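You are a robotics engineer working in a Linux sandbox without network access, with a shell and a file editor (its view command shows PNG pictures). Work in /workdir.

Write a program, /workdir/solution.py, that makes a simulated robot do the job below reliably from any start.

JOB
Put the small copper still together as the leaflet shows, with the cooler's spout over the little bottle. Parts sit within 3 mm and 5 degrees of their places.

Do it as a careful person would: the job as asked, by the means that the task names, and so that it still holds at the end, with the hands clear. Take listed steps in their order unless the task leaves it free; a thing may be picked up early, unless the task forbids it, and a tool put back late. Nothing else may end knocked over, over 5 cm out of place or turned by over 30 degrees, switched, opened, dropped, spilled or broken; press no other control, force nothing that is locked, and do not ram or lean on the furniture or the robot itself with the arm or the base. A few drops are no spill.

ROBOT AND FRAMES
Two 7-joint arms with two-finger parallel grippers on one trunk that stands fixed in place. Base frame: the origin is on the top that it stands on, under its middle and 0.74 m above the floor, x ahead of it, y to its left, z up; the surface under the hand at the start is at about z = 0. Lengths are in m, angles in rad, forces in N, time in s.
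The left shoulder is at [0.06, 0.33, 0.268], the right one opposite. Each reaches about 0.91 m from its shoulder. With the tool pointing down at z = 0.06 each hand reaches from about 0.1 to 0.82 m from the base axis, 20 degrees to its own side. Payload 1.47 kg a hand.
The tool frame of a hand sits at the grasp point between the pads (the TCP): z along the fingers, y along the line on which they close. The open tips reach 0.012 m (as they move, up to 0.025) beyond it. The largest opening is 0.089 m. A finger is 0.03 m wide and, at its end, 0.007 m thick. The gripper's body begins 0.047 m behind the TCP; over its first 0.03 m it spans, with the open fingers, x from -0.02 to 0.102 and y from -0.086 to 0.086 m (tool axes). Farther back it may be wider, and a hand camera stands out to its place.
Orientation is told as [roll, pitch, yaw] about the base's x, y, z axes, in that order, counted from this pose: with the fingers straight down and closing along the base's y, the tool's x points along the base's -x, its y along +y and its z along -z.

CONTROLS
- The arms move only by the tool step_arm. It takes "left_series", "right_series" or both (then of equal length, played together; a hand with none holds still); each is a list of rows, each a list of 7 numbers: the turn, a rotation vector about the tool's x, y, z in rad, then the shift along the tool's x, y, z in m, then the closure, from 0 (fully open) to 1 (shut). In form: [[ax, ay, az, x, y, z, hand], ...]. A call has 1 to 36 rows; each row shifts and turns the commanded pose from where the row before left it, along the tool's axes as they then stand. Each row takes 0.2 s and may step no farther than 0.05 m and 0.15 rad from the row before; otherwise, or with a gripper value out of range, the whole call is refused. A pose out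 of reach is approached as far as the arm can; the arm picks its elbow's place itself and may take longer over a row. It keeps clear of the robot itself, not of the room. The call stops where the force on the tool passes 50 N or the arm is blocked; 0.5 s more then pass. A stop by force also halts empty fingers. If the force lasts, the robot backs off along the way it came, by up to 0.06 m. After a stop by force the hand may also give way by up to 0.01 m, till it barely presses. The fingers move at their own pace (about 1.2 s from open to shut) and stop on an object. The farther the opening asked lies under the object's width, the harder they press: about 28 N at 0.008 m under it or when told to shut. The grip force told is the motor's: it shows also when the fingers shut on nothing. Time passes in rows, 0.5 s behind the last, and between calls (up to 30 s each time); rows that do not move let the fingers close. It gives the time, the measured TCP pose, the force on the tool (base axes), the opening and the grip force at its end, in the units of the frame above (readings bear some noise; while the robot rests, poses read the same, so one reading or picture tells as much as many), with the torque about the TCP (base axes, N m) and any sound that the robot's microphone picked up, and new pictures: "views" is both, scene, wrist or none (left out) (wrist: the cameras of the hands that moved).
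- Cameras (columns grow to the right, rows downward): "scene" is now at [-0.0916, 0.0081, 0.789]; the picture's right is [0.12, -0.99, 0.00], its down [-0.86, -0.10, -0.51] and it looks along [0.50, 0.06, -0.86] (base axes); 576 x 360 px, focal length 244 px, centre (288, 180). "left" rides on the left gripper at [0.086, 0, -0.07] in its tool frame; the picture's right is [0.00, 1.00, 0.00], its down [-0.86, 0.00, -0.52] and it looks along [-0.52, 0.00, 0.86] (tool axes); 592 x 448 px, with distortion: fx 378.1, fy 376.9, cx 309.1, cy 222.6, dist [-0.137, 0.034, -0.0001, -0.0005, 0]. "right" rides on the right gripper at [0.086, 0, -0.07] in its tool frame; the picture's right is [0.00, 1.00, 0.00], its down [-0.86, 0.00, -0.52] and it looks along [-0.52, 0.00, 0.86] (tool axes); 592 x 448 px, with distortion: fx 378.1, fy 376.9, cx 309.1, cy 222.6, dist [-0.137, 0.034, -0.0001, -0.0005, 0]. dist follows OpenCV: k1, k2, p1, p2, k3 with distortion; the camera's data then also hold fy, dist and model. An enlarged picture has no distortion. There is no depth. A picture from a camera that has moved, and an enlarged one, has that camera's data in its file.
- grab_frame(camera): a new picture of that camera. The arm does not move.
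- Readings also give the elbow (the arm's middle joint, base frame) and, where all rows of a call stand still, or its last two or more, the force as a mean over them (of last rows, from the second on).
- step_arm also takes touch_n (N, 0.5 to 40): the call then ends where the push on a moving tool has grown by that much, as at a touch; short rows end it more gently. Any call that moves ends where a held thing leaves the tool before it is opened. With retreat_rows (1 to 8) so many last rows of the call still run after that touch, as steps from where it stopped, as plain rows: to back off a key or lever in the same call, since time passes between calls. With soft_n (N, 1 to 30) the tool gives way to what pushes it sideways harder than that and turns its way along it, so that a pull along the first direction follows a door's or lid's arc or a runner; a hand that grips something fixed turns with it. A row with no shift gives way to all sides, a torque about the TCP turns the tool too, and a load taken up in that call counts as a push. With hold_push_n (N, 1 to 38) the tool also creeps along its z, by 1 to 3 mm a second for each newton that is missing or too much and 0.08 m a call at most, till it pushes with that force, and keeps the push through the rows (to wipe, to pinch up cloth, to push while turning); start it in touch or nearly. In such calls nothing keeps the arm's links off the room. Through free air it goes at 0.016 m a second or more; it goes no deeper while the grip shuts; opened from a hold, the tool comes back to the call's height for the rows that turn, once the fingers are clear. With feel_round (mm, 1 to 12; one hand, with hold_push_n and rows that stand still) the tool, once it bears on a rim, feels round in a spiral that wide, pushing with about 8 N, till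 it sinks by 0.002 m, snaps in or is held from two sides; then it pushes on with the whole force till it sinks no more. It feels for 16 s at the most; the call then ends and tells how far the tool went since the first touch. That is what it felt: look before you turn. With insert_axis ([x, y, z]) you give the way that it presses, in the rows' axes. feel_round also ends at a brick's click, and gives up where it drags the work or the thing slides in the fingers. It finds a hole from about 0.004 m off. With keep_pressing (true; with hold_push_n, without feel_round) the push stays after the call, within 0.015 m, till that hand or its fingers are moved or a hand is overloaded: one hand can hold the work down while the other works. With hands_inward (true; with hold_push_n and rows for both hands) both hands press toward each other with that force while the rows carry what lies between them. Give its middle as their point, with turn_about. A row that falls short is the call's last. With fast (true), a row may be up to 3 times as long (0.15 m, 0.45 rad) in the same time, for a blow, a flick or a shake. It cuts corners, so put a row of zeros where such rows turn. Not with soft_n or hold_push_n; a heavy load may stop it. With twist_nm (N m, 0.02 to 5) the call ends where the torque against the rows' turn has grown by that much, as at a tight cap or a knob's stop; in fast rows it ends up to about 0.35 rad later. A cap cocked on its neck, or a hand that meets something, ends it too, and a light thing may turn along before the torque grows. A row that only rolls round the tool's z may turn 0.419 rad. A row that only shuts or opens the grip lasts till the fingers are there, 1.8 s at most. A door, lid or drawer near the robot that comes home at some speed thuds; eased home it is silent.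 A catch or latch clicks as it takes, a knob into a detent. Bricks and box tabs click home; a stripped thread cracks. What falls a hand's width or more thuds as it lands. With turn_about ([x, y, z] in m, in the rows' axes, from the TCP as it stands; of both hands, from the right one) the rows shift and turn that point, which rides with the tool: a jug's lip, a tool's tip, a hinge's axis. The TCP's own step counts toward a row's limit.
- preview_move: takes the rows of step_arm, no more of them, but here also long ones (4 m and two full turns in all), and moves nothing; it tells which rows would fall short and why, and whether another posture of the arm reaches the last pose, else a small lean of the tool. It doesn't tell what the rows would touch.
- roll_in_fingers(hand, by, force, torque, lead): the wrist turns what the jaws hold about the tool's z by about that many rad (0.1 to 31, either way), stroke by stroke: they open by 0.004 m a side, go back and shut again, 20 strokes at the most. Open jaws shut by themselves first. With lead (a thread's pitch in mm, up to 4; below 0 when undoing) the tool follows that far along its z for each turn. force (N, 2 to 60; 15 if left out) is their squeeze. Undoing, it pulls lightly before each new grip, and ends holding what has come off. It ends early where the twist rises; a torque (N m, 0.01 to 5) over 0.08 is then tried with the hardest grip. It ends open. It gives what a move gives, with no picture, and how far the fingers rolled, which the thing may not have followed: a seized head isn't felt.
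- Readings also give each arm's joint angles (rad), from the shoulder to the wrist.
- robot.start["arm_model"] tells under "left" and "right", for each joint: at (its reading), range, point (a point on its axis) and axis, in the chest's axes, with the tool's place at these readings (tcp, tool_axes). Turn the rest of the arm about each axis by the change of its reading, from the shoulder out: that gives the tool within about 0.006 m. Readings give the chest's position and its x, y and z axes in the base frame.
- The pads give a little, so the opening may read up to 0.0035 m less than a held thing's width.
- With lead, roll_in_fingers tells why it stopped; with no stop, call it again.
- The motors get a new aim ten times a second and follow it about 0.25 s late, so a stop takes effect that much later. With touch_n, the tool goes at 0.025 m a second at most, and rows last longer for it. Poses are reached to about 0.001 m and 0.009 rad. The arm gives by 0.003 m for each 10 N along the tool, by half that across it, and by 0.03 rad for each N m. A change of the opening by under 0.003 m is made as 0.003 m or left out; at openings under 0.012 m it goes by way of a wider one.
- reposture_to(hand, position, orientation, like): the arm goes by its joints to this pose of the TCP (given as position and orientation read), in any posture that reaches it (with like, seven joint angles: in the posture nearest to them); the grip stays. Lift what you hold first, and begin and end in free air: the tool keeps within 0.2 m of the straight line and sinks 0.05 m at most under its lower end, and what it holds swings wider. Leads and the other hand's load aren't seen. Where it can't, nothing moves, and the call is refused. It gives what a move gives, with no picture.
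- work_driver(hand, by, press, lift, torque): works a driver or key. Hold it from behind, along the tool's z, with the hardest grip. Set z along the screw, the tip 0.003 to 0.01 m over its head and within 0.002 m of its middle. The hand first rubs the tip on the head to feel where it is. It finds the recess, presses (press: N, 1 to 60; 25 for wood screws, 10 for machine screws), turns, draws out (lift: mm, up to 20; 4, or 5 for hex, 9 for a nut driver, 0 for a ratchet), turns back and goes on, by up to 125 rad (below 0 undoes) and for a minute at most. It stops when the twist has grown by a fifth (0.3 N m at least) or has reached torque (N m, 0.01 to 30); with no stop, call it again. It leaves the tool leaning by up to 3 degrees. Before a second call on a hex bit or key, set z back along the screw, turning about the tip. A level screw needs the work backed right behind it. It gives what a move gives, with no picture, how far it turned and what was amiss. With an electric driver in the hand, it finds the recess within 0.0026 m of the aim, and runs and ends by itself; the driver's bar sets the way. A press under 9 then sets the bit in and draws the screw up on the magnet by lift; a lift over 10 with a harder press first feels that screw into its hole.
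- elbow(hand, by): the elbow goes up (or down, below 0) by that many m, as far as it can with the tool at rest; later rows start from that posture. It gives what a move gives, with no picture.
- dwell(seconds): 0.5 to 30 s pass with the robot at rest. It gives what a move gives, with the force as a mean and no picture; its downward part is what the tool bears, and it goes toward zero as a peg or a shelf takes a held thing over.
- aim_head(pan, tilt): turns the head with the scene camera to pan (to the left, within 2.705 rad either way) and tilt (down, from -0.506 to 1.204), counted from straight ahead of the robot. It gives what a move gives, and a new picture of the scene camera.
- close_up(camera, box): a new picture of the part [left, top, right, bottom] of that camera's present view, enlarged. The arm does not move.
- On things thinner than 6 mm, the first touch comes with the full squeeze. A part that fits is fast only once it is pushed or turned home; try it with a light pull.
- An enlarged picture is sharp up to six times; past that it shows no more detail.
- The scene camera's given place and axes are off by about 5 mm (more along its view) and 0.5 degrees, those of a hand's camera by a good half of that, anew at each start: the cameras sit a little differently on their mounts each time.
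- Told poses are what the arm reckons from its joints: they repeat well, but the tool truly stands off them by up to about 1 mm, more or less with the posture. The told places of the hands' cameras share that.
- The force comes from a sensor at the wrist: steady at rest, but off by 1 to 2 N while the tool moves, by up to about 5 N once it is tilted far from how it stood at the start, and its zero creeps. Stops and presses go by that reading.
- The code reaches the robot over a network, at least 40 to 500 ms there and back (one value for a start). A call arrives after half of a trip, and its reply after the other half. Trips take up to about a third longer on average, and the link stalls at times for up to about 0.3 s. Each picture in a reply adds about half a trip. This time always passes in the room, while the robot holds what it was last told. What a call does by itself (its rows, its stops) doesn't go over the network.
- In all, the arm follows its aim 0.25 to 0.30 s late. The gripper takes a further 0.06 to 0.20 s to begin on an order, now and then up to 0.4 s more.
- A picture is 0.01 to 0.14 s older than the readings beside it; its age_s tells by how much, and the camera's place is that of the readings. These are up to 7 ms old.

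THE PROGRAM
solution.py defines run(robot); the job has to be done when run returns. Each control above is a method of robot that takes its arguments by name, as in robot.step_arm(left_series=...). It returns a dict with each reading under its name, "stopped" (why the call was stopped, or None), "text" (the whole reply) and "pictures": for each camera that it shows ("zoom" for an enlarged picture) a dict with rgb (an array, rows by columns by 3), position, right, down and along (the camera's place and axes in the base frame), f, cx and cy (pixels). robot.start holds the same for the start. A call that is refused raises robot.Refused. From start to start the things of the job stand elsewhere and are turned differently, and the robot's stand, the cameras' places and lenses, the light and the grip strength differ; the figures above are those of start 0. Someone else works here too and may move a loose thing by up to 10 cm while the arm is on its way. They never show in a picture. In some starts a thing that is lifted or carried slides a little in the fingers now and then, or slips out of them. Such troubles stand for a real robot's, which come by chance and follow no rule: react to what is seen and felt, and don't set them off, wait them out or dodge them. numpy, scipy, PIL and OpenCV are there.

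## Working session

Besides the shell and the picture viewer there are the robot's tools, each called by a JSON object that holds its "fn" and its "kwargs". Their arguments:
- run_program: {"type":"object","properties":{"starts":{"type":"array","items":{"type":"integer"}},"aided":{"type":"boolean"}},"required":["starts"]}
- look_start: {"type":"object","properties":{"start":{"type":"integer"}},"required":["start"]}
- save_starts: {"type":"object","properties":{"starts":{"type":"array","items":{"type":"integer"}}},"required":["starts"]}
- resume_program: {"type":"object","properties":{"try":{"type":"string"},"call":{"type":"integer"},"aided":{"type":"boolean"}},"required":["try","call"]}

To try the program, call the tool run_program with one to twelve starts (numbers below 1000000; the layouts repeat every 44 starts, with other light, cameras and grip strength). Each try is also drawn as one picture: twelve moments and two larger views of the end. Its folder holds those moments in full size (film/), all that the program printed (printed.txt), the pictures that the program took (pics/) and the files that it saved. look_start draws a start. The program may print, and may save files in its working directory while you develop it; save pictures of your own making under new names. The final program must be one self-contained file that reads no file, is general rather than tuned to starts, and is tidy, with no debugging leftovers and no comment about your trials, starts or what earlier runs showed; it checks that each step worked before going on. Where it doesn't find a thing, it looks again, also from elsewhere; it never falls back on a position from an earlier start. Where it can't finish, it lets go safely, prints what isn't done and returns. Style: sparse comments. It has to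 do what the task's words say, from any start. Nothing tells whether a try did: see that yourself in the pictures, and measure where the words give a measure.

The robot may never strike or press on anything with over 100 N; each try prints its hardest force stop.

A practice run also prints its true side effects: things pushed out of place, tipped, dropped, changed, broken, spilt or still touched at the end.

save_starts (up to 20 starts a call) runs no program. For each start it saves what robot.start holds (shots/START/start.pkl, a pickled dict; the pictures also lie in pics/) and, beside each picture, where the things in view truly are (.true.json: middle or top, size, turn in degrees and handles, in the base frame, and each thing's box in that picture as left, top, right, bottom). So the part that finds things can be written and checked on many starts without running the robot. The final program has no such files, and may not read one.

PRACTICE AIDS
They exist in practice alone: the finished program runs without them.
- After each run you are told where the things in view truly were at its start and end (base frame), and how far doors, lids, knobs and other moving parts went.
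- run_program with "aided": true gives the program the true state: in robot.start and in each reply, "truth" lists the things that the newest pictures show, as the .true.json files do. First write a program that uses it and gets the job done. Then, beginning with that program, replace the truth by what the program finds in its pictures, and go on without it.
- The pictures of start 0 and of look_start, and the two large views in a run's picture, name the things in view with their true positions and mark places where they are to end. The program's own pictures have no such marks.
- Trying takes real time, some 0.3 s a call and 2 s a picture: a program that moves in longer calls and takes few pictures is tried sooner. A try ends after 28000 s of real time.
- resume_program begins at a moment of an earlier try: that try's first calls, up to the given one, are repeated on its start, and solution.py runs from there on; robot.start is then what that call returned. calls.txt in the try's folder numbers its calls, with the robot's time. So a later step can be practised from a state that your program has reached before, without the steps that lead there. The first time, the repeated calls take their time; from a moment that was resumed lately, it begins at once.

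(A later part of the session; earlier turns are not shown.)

```bash
cd /workdir && cat src/g_world.py
```

```text
# ---------------------------------------------------------------- what is where

def carried(poses, balls):
    centres = apply(poses, balls[:, :3])
    return np.concatenate([centres, np.broadcast_to(balls[:, 3:], centres.shape[:-1] + (1,))], -1)


def clearance(balls, things, cap=0.03):
    """The least gap between each set of balls and the things, up to a cap."""
    gaps = np.full(balls.shape[:-1], cap)
    if not gaps.size:
        return np.zeros(balls.shape[:-2])
    centres, radii = balls[..., :3], balls[..., 3]
    box = lattice(*np.array([centres.reshape(-1, 3).min(0), centres.reshape(-1, 3).max(0)]).T).reshape(-1, 3)
    for shape, pose in things:
        back, reach = inverse(pose), cap + radii.max()
        corners = apply(back, box)
        solids = [s for s in shape.solids if np.all(corners.min(0) < s.bounds[1] + reach)
                  and np.all(corners.max(0) > s.bounds[0] - reach)]
        local = apply(back, centres) if solids else None
        for solid in solids:
            beyond = np.maximum(solid.bounds[0] - local, local - solid.bounds[1])
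            near = np.maximum(np.maximum(beyond[..., 0], beyond[..., 1]), beyond[..., 2]) - radii < gaps
            gaps[near] = np.minimum(gaps[near], solid.distance(local[near]) - radii[near])
    return gaps.min(-1)


def best_placing(view, probes, xs, ys, yaws):
    """The pose on the table at which the probes (points, map, weight) collect the most, and how much."""
    spots, best = lattice(xs, ys, [0]).reshape(-1, 3), (None, -np.inf)
    for yaw in yaws:
        poses, score = shifted(spin(yaw), spots), 0
        for points, values, weight in probes:
            pixels = np.clip(view.project(apply(poses, points)) + 1.5, 0, view.size + 1).astype(int)
            score += weight * np.pad(values * view.clear, 1)[pixels[..., 1], pixels[..., 0]].mean(1)
        if score.max() > best[1]:
            best = poses[score.argmax()], score.max()
    return best


class World:
    def __init__(self):
        self.board = self.stand = self.leaflet = None
        self.poses, self.matches, self.former = {}, {}, {part: [] for part in PARTS}
        self.random = np.random.default_rng(0)

    def things(self, without=None):
        found = list(ROBOT)
        if self.board is not None:
            found += [(STAND, self.stand)] + [(shape, self.board) for shape in (FURNITURE, BOARD, HOLDER)]
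        if self.leaflet is not None:
            found += [(LEAFLET_FACE, self.leaflet @ LEAFLET_LEAN), (LEAFLET_BACK, self.leaflet)]
        return found + [(part.shape, pose) for part, pose in self.poses.items() if part is not without]

    def in_front(self, part):
        return [(STAND, self.stand), (HOLDER, self.board)] + [
            (other.shape, pose) for other, pose in self.poses.items() if other is not part]

    def ground(self, points):
        height = np.zeros(points.shape[:-1])
        for (low, high), pose in ((BOARD.bounds, self.board), (STAND.solids[0].bounds, self.stand)):
            local = apply(inverse(pose), points)[..., :2]
            height[np.all((local > low[:2]) & (local < high[:2]), -1)] = high[2]
        return height

    def seat(self, part):
        return self.stand @ SEATS[part]

    def misfit(self, part):
        """How far a part is from its seat, as a share of what is allowed."""
        if part not in self.poses:
            return np.inf
        pose, seat = self.poses[part], self.seat(part)
        gap = np.linalg.norm(apply(pose, part.shape.middle) - apply(seat, part.shape.middle))
        angle = angle_between(pose[:3, 2], UP) if part.round else apart(pose, seat)[1]
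        return max(gap / ALLOWED_GAP, angle / ALLOWED_ANGLE)

    def is_covered(self, part):
        """Whether the next part of the stack sits on this one."""
        return any(below is part and self.misfit(above) < 2 for above, below in BENEATH.items())

    def in_the_way(self, part):
        """The part that must be moved first so that this one can be lifted and lowered onto its seat."""
        rises = np.outer(np.arange(0.004, 0.06, 0.008), UP)
        swept = carried(np.concatenate([shifted(pose, rises) for pose in (self.poses[part], self.seat(part))]),
                        part.shape.balls)
        for other in reversed(PARTS):
            if other is not part and other in self.poses and (
                    PARTS.index(other) > PARTS.index(part) or self.misfit(other) > 2):
                if clearance(swept, [(other.shape, self.poses[other])]).min() < -1 * MM:
                    return self.in_the_way(other) or other if self.misfit(other) < 2 else other
        return None

    def lose(self, part):
        pose = self.poses.pop(part)
        self.matches.pop(part, None)
        self.former[part] = [old for old in self.former[part] if apart(old, pose)[0] > 0.02] + [pose]
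        return pose

    def is_gone(self, part, view):
        """Whether a distant view shows a part's place, and matches its pose badly or worse than before."""
        (score,), (shown,) = likeness(part, part.shape, self.poses[part][None], [view], 2, self.in_front(part))
        score *= 1 + 0.25 / max(shown, 0.4)
        return shown > 0.4 and score < max(0.6, self.matches.setdefault(part, score) - 0.22)

    def find_stand(self, view):
        plate = lattice(np.linspace(-50, 50, 3), np.linspace(-104, 104, 5), [PLATE_TOP]).reshape(-1, 3) * MM
        border = np.array([(x, y, BOARD_TOP) for x in (-85, -45, 0, 45, 95) for y in (-140, -95, 0, 95, 140)
                           if abs(x) > 70 or abs(y) > 120]) * MM
        cup, well = (np.array([[*spot, z]]) * MM + 0.018 * around(np.arange(6.0))
                     for spot, z in ((CUP, 128), (FIRE_WELL, PLATE_TOP)))
        light = np.log((view.smooth(2.0).mean(-1) + 8) / (np.median(view.rgb) + 8))
        paints = view.paints()
        probes = [(plate, light, -1), (border, light, 1), (cup, paints["b"], 0.5), (well, paints["k"], 0.3)]
        anew = not (self.poses or any(self.former.values()))
        yaws = np.arange(0, 2 * np.pi, 0.06) if anew else heading(self.stand[:3, 0]) + np.arange(-1, 1, 0.06)
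        pose, _ = best_placing(view, probes, np.arange(0.18, 0.5, 0.008), np.arange(-0.25, 0.3, 0.008), yaws)
        spread, reaches = [6 * MM, 6 * MM, 0, 0, 0, 0.04], [0.016, 0.008, 0.004, 0.002]
        pose, (support,) = max((fit_pose(STAND, pose @ spin(turn), [view], spread, reaches) for turn in (-0.1, 0, 0.1)),
                               key=lambda fit: fit[1][0])
        if support > 0.3:
            self.stand, self.board = pose, pose if anew else self.board
        return support > 0.3

    def stand_is_there(self, view):
        pose, (support,) = fit_pose(STAND, self.stand, [view], [2 * MM, 2 * MM, 0, 0, 0, 0.01], [6 * MM, 3 * MM],
                                    self.in_front(None)[1:])
        return support > 0.33 and np.all(np.less(apart(pose, self.stand), (2.5 * MM, 0.025)))

    def find_leaflet(self, view):
        def border(inset):
            foot = [(0, y, inset) for y in np.linspace(-0.2, 0.2, 12)]
            sides = [(0, side * (0.21 - inset), z) for side in (-1, 1) for z in np.linspace(0.01, 0.16, 6)]
            return apply(LEAFLET_LEAN, foot + sides)

        white = view.paints()["p"]
        pose, score = best_placing(view, [(border(6 * MM), white, 1), (border(-8 * MM), white, -1)],
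                                   np.arange(0.3, 0.7, 0.005), np.arange(-0.5, 0.5, 0.005), np.arange(-0.5, 0.5, 0.025))
        if score > 0.35:
            self.leaflet = pose
        return score > 0.35

    def calibrate(self, views, mount):
        """Fits the stand's pose, the offset between the arms and the seats of the cameras to views from all round."""
        def placed(x):
            stand = self.stand @ frame(x[:3], rot(x[3] * UP))
            return (stand, stand if self.board is self.stand else self.board,
                    {camera: (offset + HANDS.get(camera, 0) * np.array([*x[4:6], 0]), seat @ nudge(x[6 + 6 * i:]))
                     for i, (camera, (offset, seat)) in enumerate(mount.items())})

        def sights(x):
            stand, board, mounts = placed(x)
            others = [(STAND, stand), *self.in_front(None)[1:]]
            return [(view.remounted(mounts), shape, pose, others[skip:])
                    for view in views for shape, pose, skip in ((STAND, stand, 1), (BOARD, board, 0))]

        errors = np.append([MM, MM], np.outer([1, 1, 2], [3 * MM, 3 * MM, 4.5 * MM, 0.005, 0.005, 0.005]))
        x, support = align(sights, [6 * MM, 6 * MM, 0.3 * MM, 0.008, *0.66 * errors],
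                           [0.022, 0.014, 0.008, 0.004, 0.002, 0.001], [0.05, 0.05, 0.3 * MM, 0.1, *errors])
        good = min(np.median(support[::2]), np.median(support[1::2])) > 0.3
        if good:
            self.stand, self.board, mounts = placed(x)
            mount.update(mounts)
        return good

    def is_free(self, part, pose):
        return clearance(carried(pose, part.body.balls), self.things()) > -8 * MM

    def candidates(self, part, views, spots):
        """The likeliest few poses of a part that differ: near some spots, its seat, or where it has been."""
        def ranked(found):
            return sorted([(score - oddness(pose), pose) for score, pose in found if self.is_free(part, pose)],
                          key=lambda find: -find[0])

        found = [find for spot in spots for find in search_near(part, spot, views, self.ground, self.random)]
        guesses = [*self.former[part][-3:], self.seat(part)] if self.former[part] else []
        for score, pose in ranked(found)[:2]:
            if score < 0.7 or pose[2, 2] < 0.98:
                guesses += [pose, end_for_end(part, pose)]
        found += [find for guess in guesses for find in search_about(part, guess, views, self.random)]
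        found = ranked([(score, end_for_end(part, pose) if part is DRUM and pose[2, 2] < 0 else pose)
                        for score, pose in found])
        chosen = []
        for score, pose in found:
            if score > max(0.4, found[0][0] - 0.2) and all(
                    np.linalg.norm(pose[:3, 3] - other[:3, 3]) > 8 * MM for other in chosen):
                chosen.append(pose)
        return chosen[:4]

    def search(self, parts, views, changes, bar):
        """Looks for parts where colours or changes hint at them. Of two that claim a place the better match gets it."""
        views = [view.masked((Shape(STAND.solids[1]), self.stand)) for view in views]
        finds = []
        for part in parts:
            taken = [(other.shape, pose) for other, pose in self.poses.items()]
            taken += [(other.shape, pose) for merit, other, pose in finds if merit > 1.3]
            spots = [spot for spot in (*changes, *hints(part, views, 12, TABLE + self.board[:2, 3]))
                     if clearance(np.array([[*spot[:2], 0.03, 0]]), taken) > 0.003]
            for pose in self.candidates(part, views, spots[:7 + len(changes) // 2]):
                self.poses[part] = self.spout_found(part, pose, views, np.arange(0, 360, 4))
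                support = self.refine(part, views, 2 * MM)
                pose = self.poses.pop(part)
                (score,), _ = likeness(part, figure(part), pose[None], views, 2)
                finds.append((score + support @ support / (support.sum() + 0.1) - oddness(pose), part, pose))
        for merit, part, pose in sorted(finds, key=lambda find: -find[0]):
            if merit > bar and part not in self.poses and self.is_free(part, pose):
                flipped = end_for_end(part, pose)
                if part is DRUM and hole_likeness(flipped, views) > hole_likeness(pose, views) * 1.3 ** pose[2, 2]:
                    pose = flipped
                self.poses[part] = pose
        for part in reversed(PARTS):
            if part in parts and part not in self.poses and self.is_covered(part):
                self.poses[part] = self.seat(part)

    def spout_found(self, part, pose, views, degrees=np.arange(-24, 25)):
        """The pose, spun to where the views show the spout if the part has one. A fit may catch just one edge of it."""
        if part is not COOLER:
            return pose
        poses = pose @ spin(np.radians(degrees))
        free = clearance(carried(poses, part.shape.balls), self.things(part)) > -4 * MM
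        scores = [spout_likeness(turned, views) for turned in poses]
        return poses[np.argmax(scores + 1.0 * free + 0.04 * (degrees == 0))]

    def refine(self, part, views, slack):
        """Fits a part's pose to views, from where it is thought to be. Returns how well each then matches."""
        pose, others = self.poses[part], self.in_front(part)
        turn = 0.7 * slack / part.shape.radius
        spread = np.array([slack] * 3 + [turn, turn, 0 if part.round else turn])
        reaches = [3 * slack, 1.5 * slack, 2 * MM, 1 * MM]
        free, support = fit_pose(part.shape, pose, views, spread, reaches, others, 3 * spread,
                                 pose @ frame(part.body.middle))
        self.poses[part], bar = free, support.mean() - 0.06
        spread *= [1, 1, 0, 0, 0, 1]
        for level in (self.levelled(part, free), self.levelled(part, pose)):
            if level is not None:
                level, backing = fit_pose(part.shape, level, views, spread, reaches[1:], others, 3 * spread)
                if backing.mean() > bar or self.poses[part][2, 3] < level[2, 3]:
                    self.poses[part], support, bar = level, backing, backing.mean()
        self.poses[part] = self.spout_found(part, self.poses[part], views)
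        return support

    def levelled(self, part, pose):
        """The pose set square on the seat or the ground, if that is about how it stands. Pictures tell depth poorly."""
        seat = self.seat(part)
        floor = seat[2, 3] if apart(pose, seat)[0] < 8 * MM else self.ground(pose[None, :3, 3])[0]
        up = pose[:3, :3] @ seat[2, :3]
        if angle_between(up, UP) < 0.07 and abs(pose[2, 3] - floor) < 6 * MM:
            return frame([*pose[:2, 3], floor], swing(up, UP) @ pose[:3, :3])
        return None

    def gauge(self, part, tool, grasp, views):
        """The grasp as views show it, and how well that matches. The part may slide and swing between the pads."""
        pose, others = tool @ inverse(grasp), self.in_front(part)
        axis, pads = pose[:3, 2], apply(grasp, 0.012 * UP)
        across = unit(np.cross(axis, np.cross(tool[:3, 1], axis)))
        pivot = frame(pose[:3, 3] + pads[2] * axis, np.column_stack([np.cross(across, axis), across, axis]))
        within = inverse(pivot) @ pose
        slips = lattice(np.arange(-15, 16, 3) * MM, np.arange(-2.2, 2.21, 0.1), np.arange(-36, 37, 3) * MM)
        slid = pivot @ frame(axes=rot(slips.reshape(-1, 3) * [0, 1, 0])) @ frame(slips.reshape(-1, 3) * [1, 0, 1])
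        scores = likeness(part, figure(part), slid @ within, views, 8)[0].reshape(slips.shape[:3])
        peaks = np.flatnonzero(scores == maximum_filter(scores, 5))
        fits = []
        for start, slack in ((pivot, 2 * MM), *product(slid[peaks[np.argsort(-scores.flat[peaks])[:2]]], [3 * MM])):
            spread = np.array([slack, 1 * MM, slack, 0.02, 25 * slack, 0 if part.round else 25 * slack])
            fitted, support = fit_pose(part.shape, start @ within, views, spread,
                                       [3 * slack, 1.5 * slack, 2 * MM, 1 * MM], others, spread, start)
            counts = np.array([len(visible_edges(view, part.shape, fitted, others, 300)[0]) for view in views])
            support = support @ (counts + 5) / (counts.sum() + 40)
            (score,), _ = likeness(part, figure(part), fitted[None], views, 4, others)
            fits.append((support + 0.5 * score + 0.1 * (start is pivot), fitted, support))
        _, fitted, support = max(fits, key=lambda fit: fit[0])
        return inverse(self.spout_found(part, fitted, views)) @ tool, support

    def sight_seat(self, part, view, lenience):
        """Where to aim a part, from where a view shows the thing that bears it.

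        With a lenience under 1 the aim stays nearer to the true seat, so that play doesn't add up along the stack.
        """
        if part is PIPE:
            ends = [apply(self.poses[below], below.body.bounds[1] * UP) * lenience
                    + self.seat(below)[:3, 3] * (1 - lenience) for below in (HEAD, COOLER)]
            return pipe_between(np.array([*ends[0][:2], self.seat(PIPE)[2, 3] - SHORT_LEG]), ends[1])
        shape, pose, nominal = STAND, self.stand, self.stand
        if part in (BOILER, COLUMN, HEAD):
            below = BENEATH[part]
            shape, pose, nominal = below.shape, self.poses[below], self.seat(below)
        spread = np.array([1.5, 1.5, 0.4, 0, 0, 0]) * MM
        fitted, (support,) = fit_pose(shape, pose, [view], spread, [4 * MM, 2 * MM, 1 * MM],
                                      [thing for thing in self.in_front(part) if thing[0] is not shape], spread)
        top = shape.bounds[1] * UP
        offset = apply(fitted if support > 0.3 else pose, top) - apply(nominal, top)
        return shifted(self.seat(part), offset * [1, 1, 0] * (1 if shape is STAND else lenience))
```

```bash
cd /workdir && cat dev/tracing.py && cat dev/build.sh && ls runs
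```

```text
# ================= dev instrumentation
import time as _time, pickle as _pickle, traceback as _tb
np.set_printoptions(precision=1, suppress=True, linewidth=200)
_NAMES={'spirit burner':BURNER,'fire drum':DRUM,'copper boiler':BOILER,'brass lavender column':COLUMN,'copper onion head':HEAD,'little bottle':BOTTLE,'copper cooler':COOLER,'swan neck pipe':PIPE}
class _S: log=None; t0=_time.time(); job=None; truth={}; views=[]; depth=0; calls=0
def _log(*a):
    print('%4.0f %3d'%(_time.time()-_S.t0,_S.calls),*a,file=_S.log,flush=True)
def _p(T): return '(%.1f %.1f %.1f) tilt %.1f to %.0f'%(*T[:3,3]*1e3,np.degrees(angle_between(T[:3,2],UP)),np.degrees(heading(T[:3,2])))
def _t(T): return '(%.0f %.0f %.0f) lean %.0f to %.0f cam %.0f'%(*T[:3,3]*1e3,np.degrees(angle_between(T[:3,2],-UP)),np.degrees(heading(-T[:3,2])),np.degrees(heading(T[:3,0])))
def _d(a,b): return '%s mm %s deg'%((b[:3,3]-a[:3,3])*1e3,np.degrees(rotvec(b[:3,:3]@a[:3,:3].T)))
def _tr(part,pose):
    for n,p in _NAMES.items():
        if p is part and n in _S.truth:
            t=_S.truth[n]; return ' |err %s tilt %s yaw %s'%((apply(pose,part.shape.middle-[0.0021*(part is PIPE),0,0])-t['centre'])*1e3,t.get('tilt'),t.get('yaw'))
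    return ''
def _wrap(cls,name):
    def deco(f):
        orig=getattr(cls,name); setattr(cls,name,lambda *a,**k:f(orig,*a,**k))
    return deco
@_wrap(Rig,'call')
def _(o,s,control,**k):
    r=o(s,control,**k); _S.calls+=1
    if r.get('truth'): _S.truth.update({t['name']:t for t in r['truth']} if isinstance(r['truth'],list) else r['truth'])
    if r.get('stopped'): _log('      STOP',control,r['stopped'][:130].replace('the force on the tool changed by as much as was asked','TOUCH').split('; the commanded')[0])
    for line in r['text'].split('\n'):
        if any(w in line.lower() for w in ('sound','thud','heard','fell short','falls short')): _log('      NOTE',line[:200])
    return r
@_wrap(Rig,'allows')
def _(o,s,h,path):
    rows=s.rows(h,path[np.unique(np.linspace(0,len(path)-1,36).astype(int))])
    try: text=s.robot.preview_move(**{h+'_series':rows})['text']
    except s.robot.Refused as e: text='REFUSED '+str(e)
    r='every row is in reach' in text
    if not r:
        import re
        m=re.search(r'row (\d+)',text); at=path[np.unique(np.linspace(0,len(path)-1,36).astype(int))][min(int(m.group(1)),len(rows))-1] if m else path[-1]
        _log('    preview refused',h[0],'at',_t(at),'of',len(rows),re.sub(r'(\d+, )+','..',' '.join(text.split()))[:230])
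    return r
@_wrap(Rig,'follow')
def _(o,s,h,path,**k):
    t=s.arms[h].follow(path,s.joints(h)); r=o(s,h,path,**k)
    if r and len(path)>5:
        a=s.arms[h]; e=np.array(s.state[h+'_elbow']); room=_S.job.planner.arm_gap(h,s.joints(h)[None],_S.job.world.things()[2:])
        miss=-1 if t is None else np.linalg.norm(apply(a.links(t[-1])[2],a.points[3])-e)
        if not 0<=miss<0.02 or room[0]<0.02: _log('    ELBOW miss %.0f room %.0f'%(miss*1e3,room[0]*1e3),e*1e3,s.joints(h))
    _log('    go',h[0],len(path),k or '',_t(path[-1]),'off',_d(path[-1],s.tool(h)),'F',s.force(h),'w%.1f'%(s.width(h)*1e3),'' if r else 'SHORT')
    return r
@_wrap(Rig,'grip')
def _(o,s,h,w):
    o(s,h,w); _log('    grip',h[0],'%.0f ->%.1f'%(w*1e3,s.width(h)*1e3),'F',s.force(h))
@_wrap(Rig,'reposture')
def _(o,s,h,g):
    _log('    reposture' if apart(s.tool(h),g)[0]<0.03 else '    REPOSTURE',h,s.joints(h)); o(s,h,g)
@_wrap(Rig,'look')
def _(o,s,*a):
    v=o(s,*a); v.picture['n']=len(_S.views); w=_S.job.world
    _S.views.append(dict(cam=v.camera,board=w.board,pic=dict(v.picture,rgb=cv2.imencode('.png',v.picture['rgb'])[1]),s={k:x for k,x in s.state.items() if k not in('pictures','truth','text')},truth=dict(_S.truth),
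                         poses={p.name:x for p,x in w.poses.items()},stand=w.stand,mount=dict(s.mount),fits=[],call=_S.calls))
    return v
@_wrap(World,'calibrate')
def _(o,s,views,mount):
    r=o(s,views,mount); _log('calibrate',r,len(views),_p(s.stand),_d(s.stand,s.board),*['%s %s'%(c,_d(np.eye(4),m[1])) for c,m in mount.items()],mount['left'][0]*1e3); return r
@_wrap(World,'search')
def _(o,s,parts,views,*a):
    _log('search',[p.name for p in parts],'views',[v.picture['n'] for v in views]); _S.depth+=1; o(s,parts,views,*a); _S.depth-=1
    for p in parts: _log('  found',p.name,*((_p(s.poses[p]),'score %.2f'%likeness(p,p.shape,s.poses[p][None],views,1)[0][0],_tr(p,s.poses[p])) if p in s.poses else ['NOT']))
@_wrap(World,'is_gone')
def _(o,s,part,view):
    r=o(s,part,view); (a,),(b,)=likeness(part,part.shape,s.poses[part][None],[view],2,s.in_front(part))
    _S.matches.append('%s %.2f%s'%(part.name[:4],a*(1+.25/b) if b>.4 else 1,' GONE' if r else '')); return r
@_wrap(World,'refine')
def _(o,s,part,views,slack):
    b=s.poses[part]; r=o(s,part,views,slack)
    if not _S.depth:
        n=views[0].picture['n']
        for v in views: _S.views[v.picture['n']]['fits'].append(('refine',part.name,b,s.poses[part],r))
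        _log('  refine #%d'%n,part.name,'sup',*['%.2f'%x for x in r],_p(s.poses[part]),'moved',_d(b,s.poses[part]),_tr(part,s.poses[part]))
    return r
@_wrap(World,'gauge')
def _(o,s,part,tool,grasp,views):
    g,r=o(s,part,tool,grasp,views); n=views[0].picture['n']; a,b=tool@inverse(grasp),tool@inverse(g)
    for v in views: _S.views[v.picture['n']]['fits'].append(('gauge',part.name,a,b,r))
    _log('  gauge #%d'%n,part.name,'sup %.2f'%r,'in tool',_d(inverse(grasp),inverse(g)),_tr(part,b)); return g,r
@_wrap(World,'sight_seat')
def _(o,s,part,view,*a):
    r=o(s,part,view,*a); _log('  seat',_d(s.seat(part),r)); return r
@_wrap(Planner,'plan')
def _(o,s,part):
    t=_time.time(); r=o(s,part); tr=r and r[0]
    _log('PLAN',part.name,'%.0fs'%(_time.time()-t),tr and '%s w%.0f c%.1f pick %s place %s%s'%(tr.hand[0],tr.width*1e3,tr.cost,_t(s.world.poses[tr.part]@tr.grasp),_t(tr.goal@tr.grasp),'' if apart(tr.goal,s.world.seat(part))[0]<1e-3 else ' STAGING '+tr.part.name)); return r
@_wrap(World,'stand_is_there')
def _(o,s,v):
    r=o(s,v)
    p,sup=fit_pose(STAND,s.stand,[v],[2*MM,2*MM,0,0,0,0.01],[6*MM,3*MM],s.in_front(None)[1:]); _S.matches.append('STAND%s %.2f %.1f'%('' if r else ' MOVED',sup[0],apart(p,s.stand)[0]*1e3)); return r
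@_wrap(Job,'inspect')
def _(o,s):
    _log('INSPECT'); o(s); _log('MISFITS',*['%.2f'%s.world.misfit(p) for p in PARTS])
@_wrap(Job,'travel')
def _(o,s,h,*a):
    r=o(s,h,*a)
    if not r: _log('  TRAVEL FAILED',h,_t(a[0][0]),s.rig.joints(h))
    return r
@_wrap(Job,'take_stock')
def _(o,s):
    _S.matches=[]; o(s); _log('stock',*_S.matches,'| undone',len(s.undone()))
@_wrap(Job,'lower')
def _(o,s,h,place,*a):
    r=o(s,h,place,*a); _log('  lower %.1f'%(r*1e3),_d(place,s.rig.tool(h)),'F',s.rig.force(h)); return r
@_wrap(Job,'put')
def _(o,s,tr):
    r=o(s,tr); p=tr.part
    _log('PUT',p.name,r,'misfit %.2f'%s.world.misfit(p),_d(s.world.seat(p),s.world.poses[p]) if p in s.world.poses else 'lost'); return r
@_wrap(Job,'__init__')
def _(o,s,robot):
    now=robot.start
    if 'arm_model' not in now or len(now['pictures'])<3 or now['t']>1:
        import os,re
        robot.start=_pickle.load(open('/workdir/shots/%s/start.pkl'%open('/workdir/dev/resume.txt').read().strip(),'rb'))
    o(s,robot); _S.job=s; s.rig.state.update(now)
_run=run
def run(robot):
    _S.log=open('log.txt','w'); _S.t0=_time.time(); _S.views=[]; _S.calls=0; _S.truth={}
    try: _run(robot)
    except BaseException: _log(_tb.format_exc()); print('CRASH',_tb.format_exc()[-400:])
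    finally: _pickle.dump(_S.views,open('views.pkl','wb')); _log('end t',_S.job.rig.state['t'])
#!/bin/bash
# build.sh: dev/sol.py only; build.sh trace: also solution.py with instrumentation; build.sh final: plain solution.py
cd /workdir; cat src/*.py > dev/sol.py
[ "$1" = trace ] && cat dev/sol.py dev/tracing.py > solution.py
[ "$1" = final ] && cp dev/sol.py solution.py
true
002_start1
004_start0
005_start0
006_start35
007_start35
008_start35
009_start0
009_start19
009_start34
010_start1
010_start14
010_start21
010_start25
010_start38
010_start8
016_start0
016_start1
016_start2
016_start25
016_start34
016_start38
016_start5
016_start8
017_start1
017_start10
017_start15
017_start2
017_start25
017_start38
017_start4
017_start5
018_start1
018_start10
018_start11
018_start15
018_start16
018_start18
018_start19
018_start2
019_start18
019_start2
020_start1
020_start10
020_start12
020_start21
020_start24
020_start3
020_start39
020_start6
021_start13
021_start14
021_start17
021_start20
021_start22
021_start23
021_start7
021_start9
022_start13
022_start23
022_start26
022_start27
022_start28
022_start29
022_start30
022_start31
023_start27
023_start32
023_start33
023_start35
023_start36
023_start37
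023_start44
023_start45
024_start13
024_start31
024_start33
024_start35
024_start36
024_start45
024_start54
024_start65
026_start45
027_start45
```

```bash
cd /workdir && grep -n "" runs/027_start45/log.txt | sed -n '1,400p' | cut -c1-230 | awk -F'[: ]+' '{print}' | sed -n '195,300p'
```

```text
195:1004 201 PLAN column 5s l w53 c0.8 pick (481 261 57) lean 0 to 85 cam -124 place (360 25 187) lean 0 to -180 cam -120
196:1005 202     grip l 61 ->60.3 F [ 0.4 -0.2  0.7]
197:1009 203     go l 19  (481 261 132) lean 0 to 85 cam -124 off [1.1 0.9 1.2] mm [-0.2  0.   0.3] deg F [0.4 0.  0.6] w60.3 
198:1011 204   refine #64 column sup 0.48 0.42 (480.5 260.3 12.0) tilt 0.0 to -50 moved [-0.7 -0.2  0. ] mm [0. 0. 0.] deg  |err [ 0.5  0.3 -0. ] tilt 0 yaw 145.0
199:1012 205     grip l 73 ->72.5 F [0.4 0.  0.6]
200:1013 206     go l 1  (481 260 122) lean 0 to 76 cam -124 off [ 0.2 -0.3  0.2] mm [ 0.2 -0.  -0.2] deg F [ 0.4 -0.1  0.8] w72.5 
201:1016 207     go l 2 {'touch_n': 5} (481 260 57) lean 0 to -33 cam -124 off [-0.5  0.2  0.1] mm [-0.3  0.   0.3] deg F [0.2 0.  0.4] w72.5 
202:1020 208     grip l 0 ->52.8 F [ 0.2 -0.2  0.8]
203:1021 209     go l 1  (480 260 87) lean 0 to 101 cam -124 off [ 0.2  0.2 -0.1] mm [ 0.1 -0.1  0. ] deg F [ 0.5  0.1 -0.5] w52.8 
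204:1033 210     go l 30  (360 25 242) lean 0 to -180 cam -120 off [-0.8  0.  -0.3] mm [ 0.2  0.1 -0.4] deg F [ 0.4 -0.2 -0.5] w52.8 
205:1038 212   gauge #65 column sup 0.41 in tool [-0.7 -0.1 -0.2] mm [-0.2 -0.5 -0. ] deg  |err [ 0.7  0.5 -0. ] tilt 0 yaw 148.0
206:1039 212   seat [0.  0.1 0. ] mm [0. 0. 0.] deg
207:1042 213     go l 1  (360 25 242) lean 1 to 80 cam -120 off [ 0.5 -0.1 -0.6] mm [0.  0.1 0.3] deg F [ 0.  -0.1 -0.4] w52.8 
208:1046 214     go l 1 {'touch_n': 5} (360 25 206) lean 1 to 80 cam -120 off [-0.4 -0.1 -0. ] mm [ 0.1  0.1 -0.3] deg F [ 0.1  0.1 -0.2] w52.8 
209:1054 215       STOP step_arm stopped in row 16 (left hand): TOUCH
210:1054 215     go l 17 {'touch_n': 4} (360 25 181) lean 1 to 80 cam -120 off [ 0.5 -0.3  6.5] mm [ 0.1 -0.5  0.3] deg F [ 0.2 -0.3  1.1] w52.8 SHORT
211:1054 215   lower 0.5 [ 0.5 -0.3  0.5] mm [ 0.1 -0.5  0.3] deg F [ 0.2 -0.3  1.1]
212:1056 216     grip l 73 ->73.1 F [ 0.2 -0.3  0.7]
213:1061 217     go l 2 {'touch_n': 12} (360 25 262) lean 1 to 132 cam -120 off [-0.3  0.1 -0.3] mm [0. 0. 0.] deg F [0.4 0.  0.6] w73.1 
214:1069 219     go l 20  (280 550 400) lean 0 to -180 cam -94 off [ 1.2  1.9 -2.1] mm [-0.4  0.3  0.1] deg F [ 0.3 -0.5  0.9] w73.1 
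215:1071 220   refine #67 column sup 0.56 0.35 (360.5 25.0 142.0) tilt 0.0 to -163 moved [-0.6 -0.  -0.5] mm [-0.1  0.5 -0. ] deg  |err [0.5 0.  0. ] tilt 0 yaw 149.0
216:1071 220 PUT column True misfit 0.12 [ 0.4 -0.1  0. ] mm [ 0.  -0.   0.3] deg
217:1073 221 stock STAND 0.56 1.8 pipe 0.93 cool 1.00 bott 1.19 head 0.76 colu 0.87 | undone 4
218:1087 221     preview refused r at (145 -205 31) lean 71 to 162 cam -32 of 32 right hand would fall short: row 31 (row 31: the arm would meet the robot's body; short by 0.008 m and 0.0 rad; no clear posture reaches the last pos
219:1088 221     preview refused r at (145 -205 31) lean 71 to 162 cam -32 of 33 right hand would fall short: row 32 (row 32: the arm would meet the robot's body; short by 0.008 m and 0.0 rad; no clear posture reaches the last pos
220:1120 221     preview refused r at (145 -205 31) lean 71 to 162 cam -32 of 32 right hand would fall short: row 31 (row 31: the arm would meet the robot's body; short by 0.008 m and 0.0 rad; no clear posture reaches the last pos
221:1123 221     preview refused r at (145 -205 31) lean 71 to 162 cam -32 of 33 right hand would fall short: row 32 (row 32: the arm would meet the robot's body; short by 0.008 m and 0.0 rad; no clear posture reaches the last pos
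222:1153 221 PLAN head 81s l w58 c8.0 pick (152 -206 33) lean 27 to 136 cam -21 place (364 32 216) lean 90 to 60 cam 60
223:1155 222     grip l 66 ->66.1 F [ 0.5 -0.3  0.7]
224:1162 223     ELBOW miss 324 room 60 [124.  221.9 537.9] [ 0.7  0.3  0.8  2.3 -1.1  0.6  2. ]
225:1162 223     go l 29  (127 -182 100) lean 27 to 136 cam -21 off [-1.1  0.3 -1.5] mm [ 0.   0.  -0.2] deg F [ 0.2 -0.9  1. ] w66.1 
226:1164 224   refine #70 head sup 0.53 0.26 (183.8 -220.3 41.4) tilt 116.2 to 158 moved [ 0.1 -0.8  0.8] mm [-0.1 -0.6 -0.2] deg  |err [ 0.9 -0.1  1. ] tilt 115 yaw 64.0
227:1165 225     grip l 78 ->78.0 F [ 0.2 -0.7  0.7]
228:1166 226     go l 1  (130 -186 91) lean 28 to 137 cam -22 off [-0.4  0.3 -0. ] mm [ 0.2  0.1 -0. ] deg F [ 0.3 -0.7  0.8] w78.0 
229:1170 227     go l 2 {'touch_n': 5} (153 -206 34) lean 28 to 137 cam -22 off [0.3 0.  0.2] mm [-0.2 -0.3  0. ] deg F [ 0.3 -0.7  0.9] w78.0 
230:1172 228     grip l 0 ->57.7 F [ 0.3 -0.8  1. ]
231:1174 229     go l 1  (153 -206 63) lean 28 to 137 cam -22 off [0.4 0.2 0.1] mm [0. 0. 0.] deg F [ 0.2 -0.7 -0.4] w57.7 
232:1179 229   TRAVEL FAILED left (364 32 271) lean 90 to 60 cam 60 [ 0.8  0.5  0.7  2.2 -1.3  0.6  2.1]
233:1187 230     grip l 0 ->57.7 F [ 0.3 -0.7 -0.4]
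234:1188 230     preview refused l at (153 -206 84) lean 28 to 137 cam -22 of 7 left hand would fall short: row ..4 (row 3: the arm would meet the other arm; short by 0.009 m and 0.0 rad; no clear posture reaches the last pose fro
235:1189 230     preview refused l at (153 -206 86) lean 28 to 137 cam -22 of 7 left hand would fall short: row ..2 (row 1: the arm would meet the other arm; short by 0.01 m and 0.0 rad; no clear posture reaches the last pose from
236:1190 230     preview refused l at (153 -206 89) lean 28 to 137 cam -22 of 11 left hand would fall short: row 8 (row 8: the arm would meet the other arm; short by 0.009 m and 0.0 rad; no clear posture reaches the last pose from
237:1191 230     preview refused l at (153 -206 89) lean 28 to 137 cam -22 of 10 left hand would fall short: row 9 (row 9: the arm would meet the other arm; short by 0.016 m and 0.0 rad; no clear posture reaches the last pose from
238:1191 230   TRAVEL FAILED left (153 -206 89) lean 28 to 137 cam -22 [ 0.8  0.5  0.7  2.2 -1.3  0.6  2.1]
239:1192 230     preview refused l at (153 -206 86) lean 28 to 137 cam -22 of 7 left hand would fall short: row ..4 (row 1: the arm would meet the other arm; short by 0.01 m and 0.0 rad; no clear posture reaches the last pose from
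240:1193 230     preview refused l at (153 -206 97) lean 28 to 137 cam -22 of 8 left hand would fall short: row ..4 (row 3: the arm would meet the other arm; short by 0.021 m and 0.0 rad; no clear posture reaches the last pose fro
241:1194 230     preview refused l at (153 -206 118) lean 28 to 137 cam -22 of 10 left hand would fall short: row 9 (row 9: the arm would meet the other arm; short by 0.023 m and 0.0 rad; no clear posture reaches the last pose fro
242:1195 230     preview refused l at (153 -206 118) lean 28 to 137 cam -22 of 12 left hand would fall short: row 9 (row 9: the arm would meet the other arm; short by 0.015 m and 0.0 rad; no clear posture reaches the last pose fro
243:1195 230   TRAVEL FAILED left (153 -206 118) lean 28 to 137 cam -22 [ 0.8  0.5  0.7  2.2 -1.3  0.6  2.1]
244:1196 231     grip l 0 ->57.7 F [ 0.2 -0.7 -0.4]
245:1202 232       STOP step_arm stopped in row 22 (left hand): TOUCH
246:1202 232     go l 43 {'touch_n': 4} (153 -206 0) lean 28 to 137 cam -22 off [-0.8 -0.8 33.3] mm [-0.1  0.  -0.1] deg F [ 0.3 -1.4  1.3] w57.7 SHORT
247:1204 233     grip l 78 ->77.7 F [ 0.3 -0.8  0.9]
248:1209 234     go l 2 {'touch_n': 12} (126 -183 99) lean 28 to 137 cam -22 off [-0.1  0.6 -0.3] mm [-0.  -0.1  0. ] deg F [ 0.4 -0.8  0.8] w77.7 
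249:1219 236     go l 29  (280 550 400) lean 0 to -180 cam -94 off [ 0.6 -1.8  2.1] mm [ 0.1  0.1 -0.1] deg F [ 0.4 -0.5  1. ] w77.7 
250:1219 236     reposture left [ 0.9 -1.1 -0.7  1.9 -0.7  2.1 -1.5]
251:1223 238   refine #71 head sup 0.53 0.27 (185.1 -215.5 42.1) tilt 116.2 to 162 moved [1.7 5.4 0.9] mm [-1.3  0.9  3.2] deg  |err [0.5 0.6 1.8] tilt 115 yaw 64.0
252:1223 238 PUT head False misfit 121.72 [-175.1 -240.6 -140.2] mm [ -29.6 -112.4   -3.7] deg
253:1224 239 stock STAND 0.56 1.9 pipe 0.93 cool 1.00 bott 1.20 head 0.74 colu 0.88 | undone 4
254:1235 239     preview refused r at (146 -203 32) lean 71 to 165 cam -25 of 32 right hand would fall short: row 31 (row 31: the arm would meet the robot's body; short by 0.019 m and 0.0 rad; no clear posture reaches the last pos
255:1237 239     preview refused r at (146 -203 32) lean 71 to 165 cam -25 of 33 right hand would fall short: row 32 (row 32: the arm would meet the robot's body; short by 0.014 m and 0.0 rad; no clear posture reaches the last pos
256:1259 239 PLAN head 34s l w58 c8.8 pick (167 -208 41) lean 29 to 137 cam 162 place (362 33 200) lean 90 to 75 cam -105
257:1260 240     grip l 66 ->65.5 F [ 0.2 -0.2  0.9]
258:1267 241     go l 29  (141 -183 107) lean 29 to 137 cam 162 off [-3.4  1.  -1.9] mm [ 0.2  0.2 -0.2] deg F [ 0.5 -0.7  0.8] w65.5 
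259:1269 242   refine #74 head sup 0.47 0.27 (185.8 -215.7 40.3) tilt 116.0 to 163 moved [ 0.7 -0.2 -1.8] mm [-0.   0.2  0.1] deg  |err [1.1 0.3 0.1] tilt 115 yaw 64.0
260:1270 243     grip l 78 ->77.7 F [ 0.5 -0.7  0.8]
261:1272 244     go l 1  (145 -187 97) lean 28 to 137 cam 163 off [ 0.1  0.3 -0.5] mm [0.2 0.  0.1] deg F [ 0.2 -0.7  1. ] w77.7 
262:1275 245     go l 2 {'touch_n': 5} (167 -208 40) lean 28 to 137 cam 163 off [ 0.3 -0.2 -0.6] mm [-0.3  0.1  0. ] deg F [ 0.  -0.7  1.3] w77.7 
263:1277 246     grip l 0 ->57.1 F [ 0.1 -0.7  1.4]
264:1278 247     go l 1  (168 -208 69) lean 29 to 137 cam 163 off [ 0.2 -0.1  0.7] mm [0. 0. 0.] deg F [ 0.  -0.9 -0.1] w57.1 
265:1285 248       STOP step_arm stopped in row 14 (left hand): the held thing left the tool
266:1285 248     go l 96  (362 33 255) lean 90 to 75 cam -105 off [-169.2 -234.3 -159.7] mm [  44.9 -108.7  -40.1] deg F [ 0.2 -0.6  1.1] w13.9 SHORT
267:1285 248   TRAVEL FAILED left (362 33 255) lean 90 to 75 cam -105 [ 0.6  0.4  0.8  2.2 -1.4  0.4 -0.9]
268:1287 249     grip l 0 ->0.0 F [ 0.4 -0.8  0.9]
269:1289 250     grip l 0 ->0.0 F [ 0.4 -0.7  0.8]
270:1291 251     grip l 28 ->28.1 F [ 0.3 -0.8  0.9]
271:1295 252     go l 2 {'touch_n': 12} (169 -170 160) lean 31 to 127 cam 171 off [ 0.3  0.3 -0.2] mm [0. 0. 0.] deg F [ 0.3 -0.8  0.9] w28.1 
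272:1304 254     go l 27  (280 550 400) lean 0 to -180 cam -94 off [-0.2 -0.2 -0.9] mm [-0.  -0.1 -0.1] deg F [ 0.1 -0.3  0.7] w28.1 
273:1304 254 PUT head False misfit inf lost
274:1308 256     go l 14  (300 204 419) lean 14 to 90 cam -90 off [ 1.1 -0.3  0.2] mm [-0.1  0.2  0.1] deg F [-0.1  0.   0.8] w28.1 
275:1315 258     go l 16  (396 -44 361) lean 14 to 172 cam -8 off [ 0.3 -0.1  0. ] mm [-0.  -0.1 -0.2] deg F [-0.1 -0.2  1. ] w28.1 
276:1322 260     go l 16  (330 -102 361) lean 14 to 90 cam -90 off [ 0.8  0.3 -0.1] mm [ 0.1 -0.1  0.4] deg F [ 0.  -0.2  1.1] w28.1 
277:1329 262     go l 17  (263 -35 361) lean 14 to -0 cam 180 off [-0.6 -0.4 -0.1] mm [-0.2  0.3 -0.2] deg F [0.1 0.1 1. ] w28.1 
278:1337 264     go l 20  (280 550 400) lean 0 to -180 cam -94 off [-0.2  0.2  1.3] mm [ 0.1 -0.  -0.1] deg F [0.1 0.  1.1] w28.1 
279:1337 264     reposture left [-0.3 -0.6 -0.3  2.  -0.2  1.7 -2.2]
280:1344 266     go r 14  (300 -227 419) lean 14 to -90 cam 90 off [-0.3  0.3 -0. ] mm [-0.1 -0.1  0.1] deg F [ 0.  -0.8 -0.7] w77.1 
281:1350 268     go r 16  (396 -25 361) lean 14 to -172 cam 8 off [0.2 0.1 0.2] mm [0.5 0.3 0. ] deg F [-0.4 -1.  -0.5] w77.1 
282:1357 270     go r 16  (330 32 361) lean 14 to -90 cam 90 off [-0.   0.2 -0.6] mm [-0.3 -0.2 -0.3] deg F [-0.1 -0.5 -0.1] w77.1 
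283:1364 272     go r 17  (263 -35 361) lean 14 to -0 cam 180 off [ 1.  -0.3  0.4] mm [ 0.2 -0.1  0.1] deg F [ 0.3 -0.6 -0.6] w77.1 
284:1372 274     go r 19  (280 -550 400) lean 0 to -180 cam 94 off [ 0.7 -0.   0.8] mm [-0.1  0.3  0.3] deg F [-0.7 -0.5 -0.4] w77.1 
285:1372 274     reposture right [-0.3 -0.6 -0.3  2.  -0.2  1.7 -2.2]
286:1373 275 search ['head'] views [76, 77, 78, 79, 80, 81, 82, 83, 84]
287:1385 275   found head (180.5 -223.0 40.7) tilt 115.4 to 177 score 0.85  |err [0.1 0.8 0.8] tilt 115 yaw 75.0
288:1385 275 stock STAND 0.56 1.9 pipe 0.93 cool 1.00 bott 1.21 colu 0.89 | undone 4
289:1409 275     preview refused r at (117 -205 63) lean 58 to 160 cam 11 of 28 right hand would fall short: row ..27 (row 26: the arm would meet the robot's body; short by 0.011 m and 0.0 rad; no clear posture reaches the last po
290:1411 275     preview refused r at (117 -205 63) lean 58 to 160 cam 11 of 31 right hand would fall short: row ..30 (row 29: the arm would meet the robot's body; short by 0.011 m and 0.0 rad; no clear posture reaches the last po
291:1414 275     preview refused r at (117 -205 63) lean 58 to 160 cam 11 of 32 right hand would fall short: row ..31 (row 30: the arm would meet the robot's body; short by 0.013 m and 0.0 rad; no clear posture reaches the last po
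292:1542 275 PLAN head 158s l w58 c12.1 pick (161 -219 45) lean 24 to 27 cam -15 place (416 241 53) lean 45 to 90 cam 90 STAGING head
293:1544 276     grip l 66 ->66.1 F [ 0.  -0.4  1.2]
294:1550 277     go l 29  (188 -205 113) lean 24 to 27 cam -15 off [ 2.8 -0.4  1.2] mm [-0.2  0.1  0.3] deg F [ 0.  -0.1  1. ] w66.1 
295:1551 278   refine #85 head sup 0.64 0.25 (181.2 -223.7 40.6) tilt 115.2 to 176 moved [ 0.7 -0.7 -0.1] mm [ 0.2  0.2 -0.3] deg  |err [0.8 0.4 0.9] tilt 115 yaw 75.0
296:1553 279     grip l 78 ->78.0 F [-0.2 -0.2  0.9]
297:1554 280     go l 1  (186 -208 104) lean 24 to 26 cam -16 off [ 0.2 -0.3 -0.7] mm [ 0.2 -0.1  0.2] deg F [0.  0.1 0.8] w78.0 
298:1556 281     go l 2 {'touch_n': 5} (162 -219 44) lean 24 to 26 cam -16 off [0.4 0.9 0.2] mm [ 0.2  0.  -0.3] deg F [0.  0.  0.9] w78.0 
299:1559 282     grip l 0 ->57.1 F [0.2 0.1 1.1]
300:1560 283     go l 1  (162 -219 75) lean 24 to 26 cam -16 off [-1.  -0.3  0.2] mm [0. 0. 0.] deg F [-0.2 -0.2 -0.2] w57.1 
```

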